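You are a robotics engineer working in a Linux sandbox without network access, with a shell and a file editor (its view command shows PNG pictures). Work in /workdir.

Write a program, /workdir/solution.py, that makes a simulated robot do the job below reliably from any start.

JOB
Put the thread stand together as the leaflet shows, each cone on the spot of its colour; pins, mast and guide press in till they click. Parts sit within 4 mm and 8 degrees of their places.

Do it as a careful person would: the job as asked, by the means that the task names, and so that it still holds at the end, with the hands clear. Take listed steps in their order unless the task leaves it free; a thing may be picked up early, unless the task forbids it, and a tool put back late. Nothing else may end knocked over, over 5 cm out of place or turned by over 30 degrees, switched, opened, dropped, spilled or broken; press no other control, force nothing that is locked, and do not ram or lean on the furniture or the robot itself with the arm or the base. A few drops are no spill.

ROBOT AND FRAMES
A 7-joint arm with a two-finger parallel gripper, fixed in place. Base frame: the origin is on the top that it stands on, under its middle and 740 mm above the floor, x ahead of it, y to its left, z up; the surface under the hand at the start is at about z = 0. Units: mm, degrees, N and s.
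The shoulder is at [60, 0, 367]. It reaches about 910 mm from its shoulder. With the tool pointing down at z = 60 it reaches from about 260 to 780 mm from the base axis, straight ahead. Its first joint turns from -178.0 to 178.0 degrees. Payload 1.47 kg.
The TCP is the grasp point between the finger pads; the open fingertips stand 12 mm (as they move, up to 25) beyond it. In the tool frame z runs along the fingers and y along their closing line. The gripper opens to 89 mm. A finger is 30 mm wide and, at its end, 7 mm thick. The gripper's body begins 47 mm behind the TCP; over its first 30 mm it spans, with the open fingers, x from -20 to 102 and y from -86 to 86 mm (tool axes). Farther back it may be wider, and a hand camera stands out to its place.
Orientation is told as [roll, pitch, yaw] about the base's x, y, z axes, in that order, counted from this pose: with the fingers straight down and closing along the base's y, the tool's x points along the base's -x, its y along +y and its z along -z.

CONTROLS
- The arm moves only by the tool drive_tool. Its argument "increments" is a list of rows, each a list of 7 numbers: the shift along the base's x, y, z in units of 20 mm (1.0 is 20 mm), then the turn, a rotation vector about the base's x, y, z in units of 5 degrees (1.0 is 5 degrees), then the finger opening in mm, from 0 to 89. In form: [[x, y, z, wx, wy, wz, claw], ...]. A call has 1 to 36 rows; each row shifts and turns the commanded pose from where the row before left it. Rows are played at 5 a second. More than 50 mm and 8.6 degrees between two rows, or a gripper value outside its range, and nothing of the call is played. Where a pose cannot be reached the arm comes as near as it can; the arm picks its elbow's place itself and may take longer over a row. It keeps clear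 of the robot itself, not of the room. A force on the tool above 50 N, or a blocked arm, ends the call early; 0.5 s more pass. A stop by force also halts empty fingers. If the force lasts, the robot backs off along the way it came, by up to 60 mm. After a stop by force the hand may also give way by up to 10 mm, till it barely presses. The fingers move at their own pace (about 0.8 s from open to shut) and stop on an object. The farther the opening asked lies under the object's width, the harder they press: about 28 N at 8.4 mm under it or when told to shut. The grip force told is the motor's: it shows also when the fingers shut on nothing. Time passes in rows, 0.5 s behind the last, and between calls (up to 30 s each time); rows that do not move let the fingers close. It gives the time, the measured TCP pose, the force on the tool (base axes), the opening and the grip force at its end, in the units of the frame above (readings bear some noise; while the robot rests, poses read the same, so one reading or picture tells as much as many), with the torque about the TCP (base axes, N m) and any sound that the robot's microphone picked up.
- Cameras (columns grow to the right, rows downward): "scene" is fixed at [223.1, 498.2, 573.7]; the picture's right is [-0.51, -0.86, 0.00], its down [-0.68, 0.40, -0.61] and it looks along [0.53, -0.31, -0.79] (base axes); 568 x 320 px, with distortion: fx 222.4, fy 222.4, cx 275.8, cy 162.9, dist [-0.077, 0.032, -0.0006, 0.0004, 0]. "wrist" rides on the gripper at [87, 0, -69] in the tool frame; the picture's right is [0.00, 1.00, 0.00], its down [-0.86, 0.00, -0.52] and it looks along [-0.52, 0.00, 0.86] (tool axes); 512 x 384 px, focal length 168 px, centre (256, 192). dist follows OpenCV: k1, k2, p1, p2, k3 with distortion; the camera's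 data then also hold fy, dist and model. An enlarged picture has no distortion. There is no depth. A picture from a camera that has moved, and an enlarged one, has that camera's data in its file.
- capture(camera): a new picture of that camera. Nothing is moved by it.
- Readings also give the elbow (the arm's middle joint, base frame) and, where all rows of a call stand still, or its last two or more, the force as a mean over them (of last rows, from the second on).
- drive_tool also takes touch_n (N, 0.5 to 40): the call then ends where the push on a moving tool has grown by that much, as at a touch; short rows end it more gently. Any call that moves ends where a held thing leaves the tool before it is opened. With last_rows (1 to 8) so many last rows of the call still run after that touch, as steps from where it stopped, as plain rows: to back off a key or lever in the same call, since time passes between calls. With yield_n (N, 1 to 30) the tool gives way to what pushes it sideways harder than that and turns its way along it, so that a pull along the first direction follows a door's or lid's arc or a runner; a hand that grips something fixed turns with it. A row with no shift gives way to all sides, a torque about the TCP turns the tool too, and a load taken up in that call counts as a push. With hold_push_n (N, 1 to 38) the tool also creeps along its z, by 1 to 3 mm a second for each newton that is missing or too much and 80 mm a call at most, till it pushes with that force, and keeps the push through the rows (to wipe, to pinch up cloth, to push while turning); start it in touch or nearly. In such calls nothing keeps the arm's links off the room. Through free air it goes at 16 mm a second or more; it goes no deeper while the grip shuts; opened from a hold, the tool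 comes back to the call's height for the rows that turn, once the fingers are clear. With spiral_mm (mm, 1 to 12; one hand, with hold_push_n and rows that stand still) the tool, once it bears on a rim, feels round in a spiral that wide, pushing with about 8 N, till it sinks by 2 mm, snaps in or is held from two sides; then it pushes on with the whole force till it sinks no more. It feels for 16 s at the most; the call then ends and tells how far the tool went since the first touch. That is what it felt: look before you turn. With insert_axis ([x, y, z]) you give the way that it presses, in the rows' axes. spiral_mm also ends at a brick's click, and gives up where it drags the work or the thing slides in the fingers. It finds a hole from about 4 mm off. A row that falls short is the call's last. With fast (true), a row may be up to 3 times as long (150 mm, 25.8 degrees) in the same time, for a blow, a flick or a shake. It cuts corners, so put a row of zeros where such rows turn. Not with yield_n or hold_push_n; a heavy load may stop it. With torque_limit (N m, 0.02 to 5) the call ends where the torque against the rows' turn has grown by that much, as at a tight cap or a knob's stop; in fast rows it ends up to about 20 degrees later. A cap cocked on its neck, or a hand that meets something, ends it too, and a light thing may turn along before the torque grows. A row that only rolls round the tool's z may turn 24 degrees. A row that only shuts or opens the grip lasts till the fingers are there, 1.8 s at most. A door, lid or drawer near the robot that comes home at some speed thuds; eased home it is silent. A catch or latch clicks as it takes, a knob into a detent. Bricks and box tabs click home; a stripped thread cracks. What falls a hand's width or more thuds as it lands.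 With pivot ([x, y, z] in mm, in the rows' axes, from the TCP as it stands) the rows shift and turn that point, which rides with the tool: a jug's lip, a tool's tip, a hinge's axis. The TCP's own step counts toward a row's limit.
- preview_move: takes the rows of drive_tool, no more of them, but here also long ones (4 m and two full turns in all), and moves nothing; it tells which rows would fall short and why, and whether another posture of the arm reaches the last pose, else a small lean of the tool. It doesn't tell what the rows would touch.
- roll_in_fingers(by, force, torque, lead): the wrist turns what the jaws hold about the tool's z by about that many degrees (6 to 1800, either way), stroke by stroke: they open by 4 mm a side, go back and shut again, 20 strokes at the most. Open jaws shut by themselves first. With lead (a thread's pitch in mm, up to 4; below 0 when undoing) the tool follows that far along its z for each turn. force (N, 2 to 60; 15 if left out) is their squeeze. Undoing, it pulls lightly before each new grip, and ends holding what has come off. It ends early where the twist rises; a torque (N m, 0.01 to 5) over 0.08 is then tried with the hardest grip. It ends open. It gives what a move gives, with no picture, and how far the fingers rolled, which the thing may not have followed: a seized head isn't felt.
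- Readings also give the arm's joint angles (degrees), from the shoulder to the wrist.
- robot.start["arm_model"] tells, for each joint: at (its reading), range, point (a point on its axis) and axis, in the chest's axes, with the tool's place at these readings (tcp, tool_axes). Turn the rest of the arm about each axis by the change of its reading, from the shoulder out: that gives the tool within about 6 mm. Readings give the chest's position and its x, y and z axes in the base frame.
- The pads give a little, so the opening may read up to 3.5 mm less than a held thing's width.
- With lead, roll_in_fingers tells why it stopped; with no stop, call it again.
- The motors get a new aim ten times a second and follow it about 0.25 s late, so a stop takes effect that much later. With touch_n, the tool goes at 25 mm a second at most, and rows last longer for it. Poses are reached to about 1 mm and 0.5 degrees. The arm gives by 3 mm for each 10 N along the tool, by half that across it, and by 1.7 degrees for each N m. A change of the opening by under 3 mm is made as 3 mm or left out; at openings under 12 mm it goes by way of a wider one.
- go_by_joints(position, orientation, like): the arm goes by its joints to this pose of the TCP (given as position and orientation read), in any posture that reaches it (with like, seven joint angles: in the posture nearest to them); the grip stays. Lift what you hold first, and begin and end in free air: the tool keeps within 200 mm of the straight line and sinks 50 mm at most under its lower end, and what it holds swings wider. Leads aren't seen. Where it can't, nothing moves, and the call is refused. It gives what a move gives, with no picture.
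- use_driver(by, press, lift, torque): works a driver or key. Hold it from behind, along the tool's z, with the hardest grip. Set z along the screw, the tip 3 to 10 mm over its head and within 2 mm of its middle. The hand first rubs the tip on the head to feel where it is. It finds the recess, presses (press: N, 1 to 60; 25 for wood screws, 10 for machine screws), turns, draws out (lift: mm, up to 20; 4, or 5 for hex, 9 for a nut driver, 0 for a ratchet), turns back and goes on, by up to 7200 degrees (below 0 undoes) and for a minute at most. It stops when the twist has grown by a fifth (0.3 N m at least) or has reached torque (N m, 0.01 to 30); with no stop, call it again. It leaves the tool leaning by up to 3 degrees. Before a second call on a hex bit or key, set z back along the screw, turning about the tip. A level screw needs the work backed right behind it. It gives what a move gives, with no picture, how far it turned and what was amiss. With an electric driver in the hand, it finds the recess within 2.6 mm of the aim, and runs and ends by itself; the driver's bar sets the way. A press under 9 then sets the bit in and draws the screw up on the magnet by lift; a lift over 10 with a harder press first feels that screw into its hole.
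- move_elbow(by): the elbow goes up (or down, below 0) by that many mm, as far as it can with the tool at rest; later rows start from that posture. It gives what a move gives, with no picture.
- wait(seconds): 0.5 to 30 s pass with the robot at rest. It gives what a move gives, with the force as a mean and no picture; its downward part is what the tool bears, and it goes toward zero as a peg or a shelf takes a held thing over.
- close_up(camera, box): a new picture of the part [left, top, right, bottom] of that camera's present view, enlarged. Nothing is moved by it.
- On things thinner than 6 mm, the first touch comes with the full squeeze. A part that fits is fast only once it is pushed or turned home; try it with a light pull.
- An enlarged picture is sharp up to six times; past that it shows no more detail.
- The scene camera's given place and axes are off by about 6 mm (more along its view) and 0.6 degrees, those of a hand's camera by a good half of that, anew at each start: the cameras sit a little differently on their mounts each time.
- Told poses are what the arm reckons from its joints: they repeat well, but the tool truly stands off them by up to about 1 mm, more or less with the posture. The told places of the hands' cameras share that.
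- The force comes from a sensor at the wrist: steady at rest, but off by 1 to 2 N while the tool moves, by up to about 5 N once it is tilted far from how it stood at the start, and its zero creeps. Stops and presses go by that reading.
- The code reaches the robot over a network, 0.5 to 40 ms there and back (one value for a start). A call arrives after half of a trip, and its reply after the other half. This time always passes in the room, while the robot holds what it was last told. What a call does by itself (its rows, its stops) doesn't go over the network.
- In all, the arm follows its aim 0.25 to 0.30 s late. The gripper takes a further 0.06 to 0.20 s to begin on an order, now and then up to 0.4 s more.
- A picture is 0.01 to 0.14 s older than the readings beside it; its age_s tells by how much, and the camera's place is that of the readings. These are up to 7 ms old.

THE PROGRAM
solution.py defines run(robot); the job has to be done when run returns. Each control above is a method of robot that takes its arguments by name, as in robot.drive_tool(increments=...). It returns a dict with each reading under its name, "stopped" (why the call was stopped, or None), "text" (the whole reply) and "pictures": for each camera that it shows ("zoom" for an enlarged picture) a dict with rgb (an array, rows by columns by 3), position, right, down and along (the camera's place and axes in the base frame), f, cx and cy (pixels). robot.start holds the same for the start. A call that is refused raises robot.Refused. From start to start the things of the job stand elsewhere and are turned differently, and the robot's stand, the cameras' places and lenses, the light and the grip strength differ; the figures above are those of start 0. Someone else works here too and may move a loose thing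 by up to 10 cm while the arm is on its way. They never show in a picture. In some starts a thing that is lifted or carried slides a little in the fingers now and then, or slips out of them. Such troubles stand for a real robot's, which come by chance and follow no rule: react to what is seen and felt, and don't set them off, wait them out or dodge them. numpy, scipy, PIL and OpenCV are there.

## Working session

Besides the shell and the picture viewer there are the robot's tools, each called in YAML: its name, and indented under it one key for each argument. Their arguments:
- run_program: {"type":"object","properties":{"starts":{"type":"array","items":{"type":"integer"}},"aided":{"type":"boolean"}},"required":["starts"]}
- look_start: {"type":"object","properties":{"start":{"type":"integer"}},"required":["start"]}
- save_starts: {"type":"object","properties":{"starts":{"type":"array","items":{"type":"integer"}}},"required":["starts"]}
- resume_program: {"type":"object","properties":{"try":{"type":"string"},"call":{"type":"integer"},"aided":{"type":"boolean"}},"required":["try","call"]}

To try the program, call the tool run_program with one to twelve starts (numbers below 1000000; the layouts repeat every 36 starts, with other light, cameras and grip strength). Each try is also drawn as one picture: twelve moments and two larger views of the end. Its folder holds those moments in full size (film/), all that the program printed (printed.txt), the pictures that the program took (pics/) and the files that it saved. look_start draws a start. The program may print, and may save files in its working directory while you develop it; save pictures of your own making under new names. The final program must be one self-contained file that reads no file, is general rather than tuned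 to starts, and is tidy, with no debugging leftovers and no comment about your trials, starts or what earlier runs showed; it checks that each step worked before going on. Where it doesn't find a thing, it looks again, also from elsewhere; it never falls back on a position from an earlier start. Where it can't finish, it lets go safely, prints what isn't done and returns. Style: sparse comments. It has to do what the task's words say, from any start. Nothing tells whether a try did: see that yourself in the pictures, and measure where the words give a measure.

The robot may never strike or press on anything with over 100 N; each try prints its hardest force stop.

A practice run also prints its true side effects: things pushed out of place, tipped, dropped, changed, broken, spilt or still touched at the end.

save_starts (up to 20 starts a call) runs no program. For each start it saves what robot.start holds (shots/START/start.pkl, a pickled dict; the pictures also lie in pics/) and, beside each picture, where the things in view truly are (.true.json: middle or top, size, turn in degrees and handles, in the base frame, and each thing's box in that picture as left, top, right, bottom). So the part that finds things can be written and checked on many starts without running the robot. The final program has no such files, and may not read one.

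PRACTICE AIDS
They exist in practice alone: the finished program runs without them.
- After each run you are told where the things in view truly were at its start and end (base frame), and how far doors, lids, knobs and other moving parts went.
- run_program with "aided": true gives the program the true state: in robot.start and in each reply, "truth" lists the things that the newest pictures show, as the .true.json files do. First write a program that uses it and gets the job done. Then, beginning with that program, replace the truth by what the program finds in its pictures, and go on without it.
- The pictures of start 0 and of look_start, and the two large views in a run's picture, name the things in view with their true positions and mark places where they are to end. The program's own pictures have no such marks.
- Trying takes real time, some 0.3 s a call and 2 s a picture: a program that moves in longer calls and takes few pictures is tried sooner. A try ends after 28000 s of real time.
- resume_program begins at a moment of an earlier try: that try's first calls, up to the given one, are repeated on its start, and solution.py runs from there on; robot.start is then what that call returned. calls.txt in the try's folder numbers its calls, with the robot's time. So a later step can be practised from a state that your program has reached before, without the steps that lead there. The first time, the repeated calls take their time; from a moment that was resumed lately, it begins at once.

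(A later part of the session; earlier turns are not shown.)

```bash
cd /workdir; wc -l dev/src/*; cat dev/build.sh
```

```text
  315 dev/src/1_geom.py
  177 dev/src/2_arm.py
  270 dev/src/3_plan.py
  263 dev/src/4_eye.py
  188 dev/src/5_find.py
  602 dev/src/6_job.py
 1815 total
#!/bin/bash
cd /workdir; cat dev/src/*.py > solution.py
[ -n "$1" ] && cat dev/debug.py >> solution.py
[ -n "$1" ] && [ "$1" != debug ] && cat dev/$1.py >> solution.py
python3 -c "import ast;ast.parse(open('solution.py').read())"; wc -l solution.py
```

```bash
cd /workdir; cat dev/src/1_geom.py dev/src/2_arm.py
```

```text
"""Assembles the thread stand: pins, mast, cone holders, cones, guide."""
import warnings
from contextlib import suppress
from functools import lru_cache, partial
from itertools import product

import cv2
import numpy as np
from scipy.spatial import ConvexHull
from scipy.spatial.transform import Rotation


class Unfinished(Exception):
    """The job cannot be done."""


class Setback(Exception):
    """A step did not work; it may be tried again."""


class NoWay(Setback):
    """A move cannot be made; nothing has moved."""


class Lost(Setback):
    """A thing is not where it was thought to be."""


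# ---------------------------------------------------------------- frames

DOWN = np.diag([1.0, -1.0, -1.0, 1.0])


def shift(x=0.0, y=0.0, z=0.0):
    T = np.eye(4)
    T[:3, 3] = x, y, z
    return T


def turn(axis, degrees):
    i, j = {"x": (1, 2), "y": (2, 0), "z": (0, 1)}[axis]
    c, s = np.cos(np.radians(degrees)), np.sin(np.radians(degrees))
    T = np.eye(4)
    T[i, i], T[i, j], T[j, i], T[j, j] = c, -s, s, c
    return T


def nudge(v):
    """The pose of three shifts (mm) and a rotation vector (degrees)."""
    T = shift(*v[:3])
    T[:3, :3] = cv2.Rodrigues(np.radians(np.asarray(v[3:6], float)))[0]
    return T


def aimed(yaw, lean=0.0, roll=0.0):
    """Fingers down, camera side towards yaw, fingers leaning towards that side."""
    return turn("z", yaw) @ turn("x", roll) @ turn("y", -lean) @ DOWN


def apply(T, points):
    return np.asarray(points) @ np.swapaxes(T[..., :3, :3], -1, -2) + (
        T[..., None, :3, 3] if T.ndim > 2 else T[:3, 3])


def inverse(T):
    return np.linalg.inv(T)


def wrap(degrees):
    return (degrees + 180.0) % 360.0 - 180.0


def bearing(v):
    return np.degrees(np.arctan2(v[..., 1], v[..., 0]))


def step_between(A, B):
    """Shift and rotation vector, in base axes, that take pose A to pose B."""
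    spin = Rotation.from_matrix(B[:3, :3] @ A[:3, :3].T).as_rotvec(degrees=True)
    return B[:3, 3] - A[:3, 3], spin


def apart(A, B):
    return np.linalg.norm(A[:3, 3] - B[:3, 3])


def line(A, B, mm=10.0, degrees=4.0):
    move, spin = step_between(A, B)
    n = int(max(1, np.ceil(np.linalg.norm(move) / mm), np.ceil(np.linalg.norm(spin) / degrees)))
    share = np.linspace(0, 1, n + 1)[:, None]
    path = np.tile(np.eye(4), (n + 1, 1, 1))
    path[:, :3, :3] = Rotation.from_rotvec(share * spin, degrees=True).as_matrix() @ A[:3, :3]
    path[:, :3, 3] = A[:3, 3] + share * move
    return path


# ---------------------------------------------------------------- shapes

class Piece:
    """A convex piece; its tone tells how it stands out in a picture."""

    def __init__(self, corners, tone=None, solid=True):
        hull = ConvexHull(np.asarray(corners, float))
        self.corners = hull.points[hull.vertices]
        self.planes = np.unique(hull.equations.round(3), axis=0)
        self.faces = hull.points[hull.simplices]
        self.tone, self.solid = tone, solid


def ring(radius, z, x=0.0, n=36):
    a = np.linspace(0, 2 * np.pi, n, endpoint=False)
    return np.c_[x + radius * np.cos(a), radius * np.sin(a), np.full(n, z)]


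def lathe(profile, x=0.0, n=36):
    return np.vstack([ring(r, z, x, n) for r, z in profile])


def box(xs, ys, zs):
    return np.array([(x, y, z) for x in xs for y in ys for z in zs], float)


def axis_points(*heights):
    return box((0,), (0,), heights)


def slab(half_x, half_y, *zs):
    return box((-half_x, half_x), (-half_y, half_y), zs)


def rounded(xs, half_y, radius, z):
    middles = box((xs[0] + radius, xs[1] - radius), (radius - half_y, half_y - radius), (0,))
    return np.vstack([ring(radius, z, n=12) + m for m in middles])


def mark(radius, z, tone, x=0.0):
    return Piece(lathe([(radius, z), (radius, z + 0.05)], x, 48), tone, solid=False)


def skin(pieces, spacing):
    """Points spread over the surfaces of the pieces."""
    points = [p.corners for p in pieces if p.solid]
    for a, b, c in np.concatenate([p.faces for p in pieces if p.solid]):
        n = int(max(np.linalg.norm(b - a), np.linalg.norm(c - a), np.linalg.norm(c - b)) * 2 / spacing) + 1
        i, j = np.nonzero(np.add.outer(np.arange(n + 1), np.arange(n + 1)) <= n)
        points.append(a + np.outer(i, b - a) / n + np.outer(j, c - a) / n)
    points = np.vstack(points)
    return points[np.unique(np.floor(points / spacing), axis=0, return_index=True)[1]]


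BASE_TOP = 21.2
BOARD_TOP = 22.0
SPOT_X = {"red": 64.0, "blue": -64.0}
PEG = 12.5
HEIGHT = {"pin": 95.0, "mast": 203.0, "holder": 45.0, "red": 100.0, "blue": 100.0, "guide": 22.0}


def cone_shape(colour):
    return [Piece(lathe([(24, 0), (24, 5)], n=24), "any"),
            Piece(lathe([(24, 5), (27.6, 7.6), (19.7, 90), (11.7, 92.8)]), colour),
            Piece(lathe([(11.7, 92.8), (10.7, 100)]), "any"),
            mark(7.8, 100, "hole")]


def mast_shape():
    pieces = [Piece(np.vstack([slab(4.5, 6.5, 0), slab(6, 8, 1.5, 13)]), "mirror"),
              Piece(slab(8.2, 10.2, 13, 19.5), "dark"),
              Piece(np.vstack([slab(6, 8, 19.5, 201.9), slab(4.9, 6.9, 203)])),
              Piece(slab(4.9, 6.9, 203, 203.05), "pale", solid=False)]
    for side in (-1, 1):
        pieces += [Piece(box((6 * side, 6.05 * side), (-8, 8), (19.5, 201.9)), "mirror", solid=False),
                   Piece(box((-6, 6), (8 * side, 8.05 * side), (19.5, 201.9)), "mirror", solid=False)]
    return pieces


def guide_shape():
    pieces = [Piece(slab(10.95, 12.9, 0.1, 21.3), "dark")]
    for side in (-1, 1):
        rod = lathe([(1.65, 11 * side), (1.65, 56 * side)], n=8)
        pieces += [Piece(apply(shift(z=17.4) @ turn("y", 90), rod), "any"),
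                   Piece(lathe([(7.4, 15.9), (8.55, 17.4), (7.4, 18.9)], 64.1 * side, 8), "any")]
    return pieces


def base_shape():
    def oval(*zs):
        return np.vstack([ring(52, z, x, 48) for z in zs for x in SPOT_X.values()])
    pieces = [Piece(oval(0, BASE_TOP - 0.8)), Piece(oval(BASE_TOP - 0.8, BASE_TOP - 0.7), "pale", solid=False)]
    for colour, x in SPOT_X.items():
        pieces += [mark(35.9, BASE_TOP, colour, x), mark(8.1, BASE_TOP - 0.05, "pale", x)]
    return pieces


LEAFLET_FACE = np.array([(x, y, z) for x in (-210, 210) for y, z in ((0, 4.6), (146.5, 256))], float)

SHAPES = {
    "base": base_shape(),
    "pin": [Piece(lathe([(3.5, 0), (4.9, 1.5), (4.9, 13)], n=24), "mirror"),
            Piece(lathe([(7.5, 13), (7.5, 14.8)], n=24)),
            mark(7.3, 15, "any"), mark(7.3, 12.8, "any"), mark(3.4, -0.1, "any"),
            Piece(lathe([(5, 15), (5, 93), (3.1, 95)], n=24), "mirror"),
            mark(3.1, 95, "pale")],
    "mast": mast_shape(),
    "holder": [Piece(lathe([(29, 0), (29, 4)]), "dark"),
               Piece(lathe([(19.1, 4), (14, 43)]), "dark"),
               Piece(lathe([(14, 43), (11.5, 45)])),
               mark(5.4, 45, "hole")],
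    "red": cone_shape("red"),
    "blue": cone_shape("blue"),
    "guide": guide_shape(),
    "board": [Piece(slab(85, 40, 0, BOARD_TOP), "mirror")],
    "leaflet": [Piece(np.vstack([LEAFLET_FACE, LEAFLET_FACE + (0, 2, 0)]), "pale"),
                Piece(box((-210, 210), (0, 193), (0, 4))), Piece(box((-210, 210), (148, 193), (240, 265)))],
    "wall": [Piece(box((-1500, 1500), (190, 400), (0, 1500)))],
    "stand": [Piece(box((-138, 139), (-132, 216), (67, 102))),
              Piece(lathe([(128, 0), (128, 67)], n=16)),
              Piece(lathe([(64, 101), (52, 260), (62, 420)], 60, 16)),
              Piece(lathe([(30, 101), (30, 1200)], n=12) + (-95, 160, 0))],
}


def fingertip(opening):
    """How far the fingertips stand beyond the TCP."""
    return np.sqrt(58.0 ** 2 - (opening / 2 - 7.5) ** 2) - 33.0


@lru_cache(None)
def hand_shape(opening):
    pieces = [Piece(np.vstack([rounded((-21, 30), 44, 8, -46), rounded((-23, 31), 51, 10, -56),
                               rounded((-28, 34), 51, 14, -95), rounded((-37, 37), 45, 24, -150)])),
              Piece(box((-55, -25), (-16, 16), (-118, -81))),
              Piece(lathe([(38, -150), (38, -190)], n=16)),
              Piece(box((-10, 10), (-53, 53), (-179, -157))),
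              Piece(np.vstack([box((33,), (-5, 5), (-130, -114)), box((84,), (-5, 5), (-98, -84))])),
              Piece(apply(shift(93, 0, -81) @ turn("y", -31), slab(13, 13, -13, 12)))]
    gap, tip = opening / 2, fingertip(opening)
    knuckle = np.interp(opening, (0, 10, 45, 89), (53, 57, 72, 87))
    back = np.interp(opening, (0, 10, 45, 89), (-42, -44, -52, -70))
    for side in (-1, 1):
        parts = [box((-16, 16), (gap, gap + 7), (tip - 40, tip)),
                 box((-9, 9), (gap + 7, gap + 13), (tip - 42, tip - 10)),
                 np.vstack([box((-15, 15), (gap + 5, gap + 19), (tip - 52, tip - 40)),
                            box((-15, 15), (13, 27), (-62,))]),
                 np.vstack([box((-11, 11), (gap + 17,), (tip - 42,)), box((-7, 7), (knuckle,), (back - 4, back + 5)),
                            box((-7, 7), (40,), (back - 22,))])]
        pieces += [Piece(p * (1, side, 1)) for p in parts]
    return pieces


@lru_cache(None)
def hand_skin(opening):
    return skin(hand_shape(opening), 8.0)


@lru_cache(None)
def hand_corners(opening):
    points = hand_skin(opening)
    return points[ConvexHull(points).vertices]


@lru_cache(None)
def part_skin(kind):
    return skin(SHAPES[kind], 7.0)


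class Thing:
    """Its pose is None while it is lost. A part that sits in a carrier has its seat there."""

    def __init__(self, kind, pose=None, riders=()):
        self.kind, self.pose, self.was = kind, pose, None
        self.carrier = self.seat = None
        self.fast, self.hints, self.missed_at = False, [], []
        self.pieces = SHAPES[kind] + [Piece(apply(rider.seat, piece.corners), piece.tone, piece.solid)
                                      for rider in riders for piece in rider.pieces]

    @property
    def middle(self):
        return apply(self.pose, (0, 0, HEIGHT.get(self.kind, 2 * BASE_TOP) / 2))

    @property
    def upright(self):
        return self.pose[2, 2] > 0.94


def resting(kind, pose, level=0.0):
    """The pose, moved up or down till the thing touches the level."""
    return shift(z=level - apply(pose, part_skin(kind))[:, 2].min()) @ pose


def halo(thing):
    """The room that a loose thing may take up if it has been moved unseen."""
    around = Thing(thing.kind, shift(*thing.middle[:2]))
    around.pieces = [Piece(lathe([(125, 0), (125, 2 * thing.middle[2])], n=12))]
    return around


def clearance(points, things, radius=0.0, far=None):
    """For each row of points, the least room to the things and the table; with far, to the things alone."""
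    flat = points.reshape(-1, 3).astype(np.float32)
    room = np.minimum(60 + radius, flat[:, 2] + 12) if far is None else np.full(len(flat), far, np.float32)
    reach = (far or 40) + radius
    x, y, z = np.ascontiguousarray(flat.T)
    for thing in things:
        for piece in thing.pieces:
            if not piece.solid:
                continue
            corners = apply(thing.pose, piece.corners)
            low, high = corners.min(0) - reach, corners.max(0) + reach
            near = np.flatnonzero((z < high[2]) & (x > low[0]) & (x < high[0]) & (y > low[1]) & (y < high[1]))
            planes = (piece.planes @ inverse(thing.pose)).astype(np.float32)
            for part in np.array_split(near, len(near) // 20000 + 1):
                room[part] = np.minimum(room[part], (planes[:, :3] @ flat[part].T + planes[:, 3:]).max(0))
    return room.reshape(points.shape[:-1]).min(-1) - radius


# ---------------------------------------------------------------- arm

class Arm:
    """The arm's joints, for postures with the elbow up."""

    def __init__(self, start):
        model, chest = start["arm_model"], np.array(start["chest position"], float)
        self.at = np.array(model["at"], float)
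        self.range = np.array(model["range"], float)
        self.points = np.array(model["point"], float) + chest
        self.axes = np.array(model["axis"], float)
        self.axes /= np.linalg.norm(self.axes, axis=1)[:, None]
        self.tool = shift(*(np.array(model["tcp"]) + chest))
        self.tool[:3, :3] = Rotation.from_matrix(np.transpose(model["tool_axes"])).as_matrix()
        self.hub = self.points[0] * (1, 1, 0)

    def chain(self, joints):
        R, t = np.tile(np.eye(3), (len(joints), 1, 1)), np.zeros((len(joints), 3))
        points, axes = [], []
        for point, axis, angle in zip(self.points, self.axes, np.radians(joints - self.at).T):
            points.append(R @ point + t)
            axes.append(R @ axis)
            K = np.cross(np.eye(3), axis)
            R = R @ (np.eye(3) + np.sin(angle)[:, None, None] * K + (1 - np.cos(angle))[:, None, None] * (K @ K))
            t = points[-1] - R @ point
        return np.stack(points, 1), np.stack(axes, 1), R @ self.tool[:3, :3], R @ self.tool[:3, 3] + t

    def solve(self, poses):
        """Joint angles for the poses, and how many degrees they keep from trouble."""
        joints = np.tile([0.0, 0, 0, 115, 0, 65, 0], (len(poses), 1))
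        joints[:, 0] = bearing(poses[:, :3, 3] - 150 * poses[:, :3, 2] - self.hub)
        joints[:, 6] = wrap(joints[:, 0] - bearing(poses[:, :3, 1]) - 90)
        free = [0, 1, 3, 4, 5, 6]
        for damping in np.geomspace(2000, 5, 22):
            points, axes, R, tcp = self.chain(joints)
            error = np.c_[poses[:, :3, 3] - tcp, 150 * np.cross(R, poses[:, :3, :3], axis=1).sum(2)]
            J = np.concatenate([np.cross(axes, tcp[:, None] - points), 300 * axes], 2)[:, free]
            step = np.linalg.solve(J @ J.swapaxes(1, 2) + damping * np.eye(6), J @ error[..., None])[..., 0]
            joints[:, free] += np.degrees(step * np.minimum(1, 0.35 / (abs(step).max(1) + 1e-9))[:, None])
        joints[:, 6] = wrap(joints[:, 6])
        spare = np.minimum(joints - self.range[:, 0], self.range[:, 1] - joints).min(1)
        spare = np.minimum.reduce([spare, joints[:, 3] - 3, joints[:, 5] - 5, 120 - abs(joints[:, 4])])
        return joints, np.where(np.linalg.norm(error, axis=1) < 1.0, spare, -99.0)

    def links(self, poses, joints):
        """Middles of balls of 50 mm radius that fill the wrist and the forearm."""
        points = self.chain(joints)[0]
        elbow, wrist = points[:, 3], points[:, 4]
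        flange = poses[:, :3, 3] - 245 * poses[:, :3, 2]
        return np.stack([flange, (flange + wrist) / 2] +
                        [wrist + s * (elbow - wrist) for s in (0, 0.15, 0.3, 0.45, 0.6)], 1)

    def polar(self, pose):
        """Bearing, radius, height, yaw against the bearing, lean and roll of a tool pose."""
        p = pose[:3, 3] - self.hub
        yaw, roll, lean = Rotation.from_matrix((pose @ DOWN)[:3, :3]).as_euler("ZXY", degrees=True)
        return np.array([bearing(p), np.hypot(p[0], p[1]), p[2], wrap(yaw - bearing(p)), -lean, roll])

    def pose(self, polar):
        around, radius, height, yaw, lean, roll = polar
        return shift(*self.hub) @ turn("z", around) @ shift(radius, 0, height) @ aimed(yaw, lean, roll)

    def sweep(self, a, b):
        """Tool poses from one set of polar values to another."""
        change = abs(b - a)
        length = np.linalg.norm([np.radians(change[0]) * max(a[1], b[1]), change[1], change[2]])
        n = int(max(1, length / 12, (abs(b[0] + b[3] - a[0] - a[3]) + change[4] + change[5]) / 3.5)) + 1
        return np.array([self.pose(a + (b - a) * s) for s in np.linspace(0, 1, n + 1)])


class Hand:
    """Sends moves to the robot and keeps its newest readings."""

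    def __init__(self, robot):
        self.robot, self.reply = robot, robot.start
        self.opening = 89.0
        self.held = self.hold = self.usual_hold = self.grasp = None
        self.clicked = False

    @property
    def pose(self):
        T = shift(*self.reply["position"])
        T[:3, :3] = Rotation.from_euler("xyz", self.reply["orientation"], degrees=True).as_matrix()
        return T @ turn("y", 180)

    @property
    def force(self):
        return np.array(self.reply["ft_force"], float)

    @property
    def width(self):
        return float(self.reply["width"])

    def take(self, reply):
        self.reply = reply
        heard = [row for row in reply["text"].splitlines() if row.startswith("heard")]
        self.clicked |= any("snap" in row or "click" in row for row in heard)
        if self.held is not None:
            self.held.pose = self.pose @ self.hold
            if self.width < 2 or "left the tool" in (reply["stopped"] or ""):
                part, self.held = self.held, None
                raise Lost(part)
        return reply

    def rows(self, path, mm, degrees):
        rows, last = [], self.pose
        for i, pose in enumerate(path):
            if i + 1 < len(path):
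                move, spin = step_between(last, path[i + 1])
                if np.linalg.norm(move) <= mm and np.linalg.norm(spin) <= degrees:
                    continue
            move, spin = step_between(last, pose)
            n = int(max(np.linalg.norm(move) / (mm + 5), np.linalg.norm(spin) / (degrees + 0.4))) + 1
            rows += [[*(move / 20 / n), *(spin / 5 / n), self.opening]] * n
            last = pose
        return rows

    def drive(self, rows, **options):
        """Plays the rows; False if a touch or a force ended them."""
        for i in range(0, len(rows), 36):
            reply = self.take(self.robot.drive_tool(increments=rows[i:i + 36], **options))
            if reply["stopped"]:
                return False
        return True

    def follow(self, path):
        if max(np.linalg.norm(step_between(self.pose, pose)) for pose in path) < 1.5:
            return
        if not self.drive(self.rows(path, 36, 8)) or apart(self.pose, path[-1]) > 8:
            raise Setback("the arm did not get through")

    def feel(self, goal, touch=4.0, mm=4.0):
        """Goes straight to the goal; False if it touched something first."""
        return self.drive(self.rows(line(self.pose, goal, mm / 2, 1), mm, 3), touch_n=touch)

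    def step(self, move, spin=(0, 0, 0), **options):
        n = int(max(np.linalg.norm(move) / 15, np.linalg.norm(spin) / 5)) + 1
        return self.drive([[*np.divide(move, 20 * n), *np.divide(spin, 5 * n), self.opening]] * n, **options)

    def settle(self, goal, point=(0, 0, 0)):
        """Takes out what is left between the goal and the pose, as it shows at a point of the tool."""
        for _ in range(3):
            move, spin = step_between(self.pose, goal)
            miss = apply(goal, point) - apply(self.pose, point)
            if np.linalg.norm(spin) > 0.6:
                self.step(move, spin)
            elif np.linalg.norm(miss[:2]) > 0.45 or abs(miss[2]) > 1:
                self.step(miss)

    def grip(self, opening):
        if abs(opening - self.opening) > 0.5:
            self.opening = float(opening)
            self.drive([[0.0] * 6 + [self.opening]] * 2)

    def rest(self):
        self.take(self.robot.wait(seconds=0.5))

    def possible(self, path):
        for size in (1, 1.5, 2.5, 4):
            rows = self.rows(path, 60 * size, 15 * size)
            if len(rows) <= 36:
                break
        try:
            return "would fall short" not in self.robot.preview_move(increments=rows)["text"]
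        except self.robot.Refused:
            return True

    def change_posture(self, pose, joints):
        angles = Rotation.from_matrix((pose @ turn("y", 180))[:3, :3]).as_euler("xyz", degrees=True)
        try:
            self.take(self.robot.go_by_joints(position=pose[:3, 3].tolist(), orientation=angles.tolist(),
                                              like=joints.tolist()))
        except self.robot.Refused:
            return False
        return not self.reply["stopped"]
```

```bash
cd /workdir; cat dev/src/3_plan.py
```

```text
# ---------------------------------------------------------------- planning

RODS = ("pin", "mast")
TAPERED = ("holder", "red", "blue")
ROUND = ("pin", *TAPERED)
# Per part: the height on its axis that is gripped from above, and how far beyond the TCP that lies.
TOP_GRIP = {"pin": (57, 6), "mast": (165, 6), "holder": (23, 17), "red": (68, 14), "blue": (68, 14), "guide": (12, 16)}
# From the side: heights, best first, and how far the fingertips' leading corner passes the axis.
SIDE_GRIP = {"pin": ((60, 75, 45, 85, 32), (4.2,)), "mast": ((105, 130, 80, 155, 180, 55), (8, 5.2)),
             "holder": ((27, 34), (15, 10)), "red": ((52, 70, 35), (18, 12)), "blue": ((52, 70, 35), (18, 12))}
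# Openings to come with and to let go with, and the widths that tell of a good grip.
OPEN = {"pin": 30, "mast": 36, "holder": 60, "flange": 80, "red": 72, "blue": 72, "guide": 52}
LOOSE = {"pin": 24, "mast": 30, "holder": 46, "red": 58, "blue": 58, "guide": 42}
WIDTH = {"pin": (6, 16), "mast": (8, 22), "holder": (22, 40), "flange": (50, 62), "red": (33, 56), "blue": (33, 56),
         "guide": (18, 29)}
# How far a part is lowered onto its seat.
STROKE = {"pin": PEG, "mast": PEG, "holder": 83.0, "red": 78.0, "blue": 78.0, "guide": 16.5}
# Tilts at which a part may be let go on the table, with their costs.
LAYINGS = {"pin": {92: 0}, "mast": {90: 0}, "holder": {0: 0, 20: 2, 35: 5, 111: 25},
           "red": {0: 0, 8: 3, 95.5: 25}, "blue": {0: 0, 8: 3, 95.5: 25}, "guide": {0: 0, 15: 3, 90: 25, 105: 28}}
STANDOFF = 65.0
LIFT = 20.0


def tilted(kind, degrees):
    """The part on the table at the origin, tilted the way that it falls over."""
    pose = turn("x" if kind == "guide" else "y", degrees) @ shift(z=-HEIGHT[kind] / 2)
    return resting(kind, pose)


def handle(part):
    """What the part is gripped by: a holder that lies bottom up offers only its flange."""
    return "flange" if part.kind == "holder" and part.pose[2, 2] < -0.6 else part.kind


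def opening_for(part):
    """A lying rod is come at with the fingers nearly shut."""
    return OPEN[handle(part)] - (10 if part.kind in RODS and not part.upright else 0)


class Grasp:
    """The tool's pose in the part's frame as it holds and as it comes, and where along its z it touches."""

    def __init__(self, height, spin, lean, reach, cost, roll=0, firm=True):
        self.hold = shift(z=height) @ aimed(spin, lean) @ shift(z=-reach)
        self.come = self.hold @ shift(z=reach - abs(roll) / 4) @ turn("x", roll) @ shift(z=-reach)
        self.height, self.spin, self.lean, self.reach, self.cost, self.firm = height, spin, lean, reach, cost, firm
        self.sideways = abs(lean) > 40


@lru_cache(None)
def grasps(kind):
    """Ways to hold a part; the firm ones are good enough for putting it on its seat."""
    if kind == "flange":
        return [Grasp(2, spin, lean, fingertip(58) - 9, 8, firm=False)
                for spin in range(0, 360, 10) for lean in range(130, 231, 10)]
    found = []
    spins = range(0, 360, 10 if kind in ROUND else 90 if kind == "mast" else 180)
    height, reach = TOP_GRIP[kind]
    for lean, spin, roll in product(range(-40, 41, 10), spins, (0, -7, 7, -13, 13) if kind == "guide" else (0,)):
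        lift = max(0, 16 * abs(np.sin(np.radians(lean))) - 2) if kind in ("guide", "holder") else 0
        cost = (abs(lean) + 2 * abs(roll)) * (0.15 if kind in TAPERED else 0.3)
        found.append(Grasp(height + lift, spin, lean, reach, cost, roll))
    if kind == "guide":
        return found + [Grasp(17.4, spin, lean, fingertip(22) + 3.5, 8 + abs(abs(lean) - 90) / 40, firm=False)
                        for spin in (90, 270) for lean in range(-180, 180, 10) if abs(lean) > 40]
    heights, depths = SIDE_GRIP[kind]
    for (i, height), (j, depth), lean, spin in product(enumerate(heights), enumerate(depths), range(-130, 131, 10), spins):
        cos, sin = abs(np.cos(np.radians(lean))), abs(np.sin(np.radians(lean)))
        over_flange = kind == "holder" and abs(lean) > 90 and (height - 3) * sin < 25 * cos + 16
        if abs(lean) >= 40 and not over_flange:
            reach = fingertip(WIDTH[kind][1]) - (depth - 15 * cos) / sin
            found.append(Grasp(height, spin, lean, reach, 8 + 0.8 * i + j + 8 * cos * (kind in RODS), firm=kind in RODS))
    return found


class Planner:
    def __init__(self, arm, things):
        self.arm, self.things = arm, things
        self.table = None
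        self.variety, self.random = 0.0, np.random.default_rng(0)

    def others(self, *skipped):
        return [t for t in self.things if t.pose is not None and t not in skipped]

    def room(self, poses, opening, things, joints=None):
        room = np.concatenate([clearance(apply(some, hand_skin(int(opening))), things)
                               for some in np.array_split(poses, len(poses) // 150 + 1)])
        if joints is not None:
            room = np.minimum(room, clearance(self.arm.links(poses, joints), things, 50.0) + 5)
        return room

    def price(self, poses, opening, things, *offsets):
        """How ill each tool pose suits, with the poses on its way in; inf where it won't do."""
        cost = np.where((poses[:, 2, 2] < 0.1) & (abs(poses[:, 2, 1]) < 0.4), 0, np.inf)
        for stage in (poses, *offsets):
            good = np.flatnonzero(np.isfinite(cost))
            cost[good[apply(stage[good], hand_corners(int(opening)))[..., 2].min(1) < 0.6]] = np.inf
            good = np.flatnonzero(np.isfinite(cost))
            if not len(good):
                break
            joints, spare = self.arm.solve(stage[good])
            room = np.zeros(len(good))
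            if (spare >= 3).any():
                room[spare >= 3] = self.room(stage[good][spare >= 3], opening, things, joints[spare >= 3])
            strain = 0.5 * np.maximum(0, 12.5 - room) + 0.02 * np.maximum(0, 40 - room) + \
                0.15 * np.maximum(0, 18 - spare) + abs(joints[:, 6]) / 400
            cost[good] = np.where(room > 3, np.maximum(cost[good], strain), np.inf)
        return cost + self.variety * self.random.random(len(cost))

    def route(self, start, goal, opening, part=None, hold=None):
        """Three legs from start to goal: up, across as low as is safe, and down; None if there is no way."""
        arm, things = self.arm, self.others(part)
        wide = things + [halo(t) for t in things if t.kind in HEIGHT and t.carrier is None]
        carried = None if part is None else apply(hold, part_skin(part.kind))

        # The arm may stand where it could not be sent in the planned posture.
        exempt = 40 if arm.solve(start[None])[1][0] < 3 else -1

        def passable(path, margin, among=things, sag=0.0):
            joints, spare = arm.solve(path)
            clear = np.linalg.norm(path[:, :3, 3] - start[:3, 3], axis=1) > exempt
            if (spare[clear] < 1).any() or (abs(np.diff(joints[clear], axis=0)) > 35).any():
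                return False
            if part is not None and clearance(apply(path, carried) - (0, 0, sag), among).min() < margin:
                return False
            return self.room(path, opening, among, joints).min() >= margin

        def way_up(end, height, margin):
            for inward, share in [(0, 0), (25, 0), (60, 0), (40, 1), (110, 0), (90, 1), (170, 0), (170, 1)]:
                out = np.sign(450 - end[1]) * inward * np.eye(6)[1]
                top = end + out
                top[2] = height
                leg = np.concatenate([arm.sweep(end, end + share * out), arm.sweep(end + share * out, top)])
                if passable(leg, margin):
                    return top, leg

        a, b = arm.polar(start), arm.polar(goal)
        both = np.array([start, goal])
        ends = self.room(both, opening, things, arm.solve(both)[0])
        if part is not None:
            ends = np.minimum(ends, clearance(apply(both, carried), things))
        if ends[1] < 0:
            return None
        if apart(start, goal) < 70 and passable(arm.sweep(a, b), min(10, ends.min() - 2)):
            return start[None], arm.sweep(a, b), goal[None]
        for height in np.arange(max(a[2], b[2]), 520, 30):
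            up, down = (way_up(end, height, min(room - 1.5, 4)) for end, room in zip((a, b), ends))
            if up is None or down is None:
                continue
            via = (up[0] + down[0]) / 2
            for radius, lean in product((via[1], np.clip(via[1], 340, 520), 420), {via[4], np.clip(via[4], -20, 20)}):
                via[1], via[4] = radius, lean
                across = np.concatenate([arm.sweep(up[0], via), arm.sweep(via, down[0])])
                if passable(across, 18, wide, 20):
                    return up[1], across, down[1][::-1]
        return None

    def seatings(self, part, hold, seat):
        """Tool poses that put the part, held like this, on its seat: poses, costs, and how far above them to come."""
        stroke = STROKE[part.kind]
        poses = np.array([seat @ turn("z", spin) @ hold for spin in np.arange(0, 360, 7.5 if part.kind in ROUND else 180)])
        below = [t for t in self.others(part) if t.carrier is not None and part.kind != "holder"
                 and np.linalg.norm(t.pose[:2, 3] - seat[:2, 3]) < 10]
        stages = [shift(z=up) @ poses for up in (stroke / 2, stroke + 20)] + [poses @ shift(z=-30)]
        return poses, self.price(poses, LOOSE[part.kind], self.others(part, *below), *stages), stroke + 40

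    def handiness(self, part, spots):
        """How roomy and easy to reach each spot is, and how sure to be on the table."""
        outside = (np.c_[spots[:, :2], np.ones(len(spots))] @ self.table.T).max(1) + HEIGHT[part.kind] / 3
        awkward = abs(np.linalg.norm(spots - self.arm.hub, axis=1) - 460) / 4
        return clearance(spots[:, None] + axis_points(0, 65), self.others(part), 0, 150) - awkward - 5 * np.maximum(outside, 0)

    def free_spots(self, part):
        spots = box(np.arange(-100, 800, 30), np.arange(-700, 700, 30), (20,))
        merit, chosen = self.handiness(part, spots), []
        while len(chosen) < 4:
            chosen.append(shift(*spots[merit.argmax(), :2]))
            merit[np.linalg.norm(spots - spots[merit.argmax()], axis=1) < 70] -= 1000
        return chosen

    def layings(self, part, hold, spots):
        """As seatings, for setting the part down on the table."""
        if part.kind != "guide":
            hold = turn("z", -90 - bearing(hold[:3, 1])) @ hold
        places = [(spot @ turn("z", yaw) @ tilted(part.kind, side * tilt), cost + i / 2)
                  for tilt, cost in LAYINGS[part.kind].items() for side in ((1, -1) if tilt else (1,))
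                  for i, spot in enumerate(spots) for yaw in range(0, 360, 30)]
        poses, costs = map(np.array, zip(*places))
        room = clearance(apply(poses, part_skin(part.kind)), self.others(part))
        # A part that lies with its top towards the robot is hard to raise.
        outward = poses[:, :3, 3] - self.arm.hub
        costs = costs + 12 * np.maximum(0, -(poses[:, :3, 2] * outward).sum(1) / np.linalg.norm(outward, axis=1) + 0.4)
        poses = shift(z=1) @ poses @ hold
        costs = costs + self.price(poses, LOOSE[part.kind], self.others(part), poses @ shift(z=-STANDOFF))
        return poses, np.where(room > 10, costs, np.inf), 50

    def stagings(self, part, hold, seat):
        """As layings, best those from where a rod can be taken straight to its seat."""
        poses, costs, above = self.layings(part, hold, self.free_spots(part))
        if part.kind in RODS and seat is not None:
            planner = Planner(self.arm, self.others(part))
            for i in np.argsort(costs)[:np.isfinite(costs).sum()][:24]:
                laid = Thing(part.kind, poses[i] @ inverse(hold))
                if (costs < 0).sum() < 3 and planner.transfers(laid, partial(planner.seatings, laid, seat=seat), True):
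                    costs[i] -= 100
        return poses, costs, above

    def pickings(self, part, ways, things):
        """The tool's poses for these grasps, and their costs."""
        picks = part.pose @ np.array([way.come for way in ways])
        costs = self.price(picks, opening_for(part), things, picks @ shift(z=-STANDOFF / 2),
                           picks @ shift(z=-STANDOFF), shift(z=LIFT) @ picks)
        return picks, costs + [way.cost for way in ways] + (0 if part.upright else 15) * abs(picks[:, 2, 1])

    def cramped(self, part):
        return np.isinf(self.pickings(part, grasps(handle(part)), self.others(part))[1]).all()

    def shoves(self, part):
        """Ways to push a part out of a tight place with the shut fingertips, best first: first and last poses."""
        things, points, options = self.others(part), apply(part.pose, part_skin(part.kind)), []
        least = min(clearance(points[None], things)[0], 4) - 2.5
        leans = (0, -20, 20, -40, 40, -55, 55)
        hands = np.array([shift(y=aside) @ turn("y", -lean) @ turn("x", roll) @ aimed(yaw) @ shift(z=-fingertip(0))
                          for aside, lean, roll, yaw in product((0, -9, 9), leans, leans, range(0, 360, 90))
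                          if np.hypot(lean, roll) < 60])
        tips = apply(hands, hand_corners(0))
        hands[:, 2, 3] -= tips[..., 2].min(1)
        hands[:, 0, 3] -= tips[..., 0].max(1, where=tips[..., 2] < 15, initial=0)
        for way, length in product(bearing(part.pose[:3, 2]) + np.arange(0, 360, 22.5), (50, 100)):
            frame = shift(*part.middle[:2]) @ turn("z", way)
            moves = np.array([shift(*share * length * frame[:3, 0]) for share in np.linspace(0, 1, 6)])
            if clearance(apply(moves, points), things).min() < least:
                continue
            local = apply(inverse(frame), points)
            rear = local[abs(local[:, 1]) < 15, 0].min()
            firsts = frame @ shift(rear - 7, 0, points[:, 2].min() + 2) @ hands
            costs = self.price(firsts, 0, things + [part], firsts @ shift(z=-40)) + 10 * (1 + firsts[:, 2, 2])
            good = np.isfinite(costs)
            path = [move @ firsts[good] for move in moves[1:]]
            costs[good] += self.price(path[-1] @ shift(z=-40), 0, things, *path)
            if np.isfinite(costs.min()):
                moved, first = Thing(part.kind, moves[-1] @ part.pose), firsts[costs.argmin()]
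                picking = self.pickings(moved, grasps(handle(part)), things)[1].min()
                gain = np.diff(self.handiness(part, np.array([part.middle, moved.middle])))[0]
                if gain > 0 or np.isfinite(picking):
                    options.append((costs.min() / 2 + min(picking, 40) - gain / 3 + length / 25, first, moves[-1] @ first))
        return [option[1:] for option in sorted(options, key=lambda option: option[0])]

    def transfers(self, part, placings, firm):
        """Ways to take the part and put it somewhere, best first: the grasp and the tool's pose above that place."""
        ways = [way for way in grasps(handle(part)) if way.firm or not firm]
        if not ways:
            return []
        picks, costs = self.pickings(part, ways, self.others(part))
        options, known = [], {}
        for i in np.argsort(costs)[:np.isfinite(costs).sum()]:
            if len(options) >= 12 and costs[i] > sorted(o[0] for o in options)[11]:
                break
            way = ways[i]
            key = (way.height, way.lean, way.reach, part.kind in ROUND or way.spin)
            if key not in known:
                known[key] = placings(way.hold)
            puts, prices, above = known[key]
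            for j in np.argsort(prices)[:min(3, np.isfinite(prices).sum())]:
                travel = abs(self.arm.polar(picks[i])[3] - self.arm.polar(puts[j])[3])
                options.append((costs[i] + prices[j] + travel / 400, way, shift(z=above) @ puts[j]))
        return [option[1:] for option in sorted(options, key=lambda option: option[0])]
```

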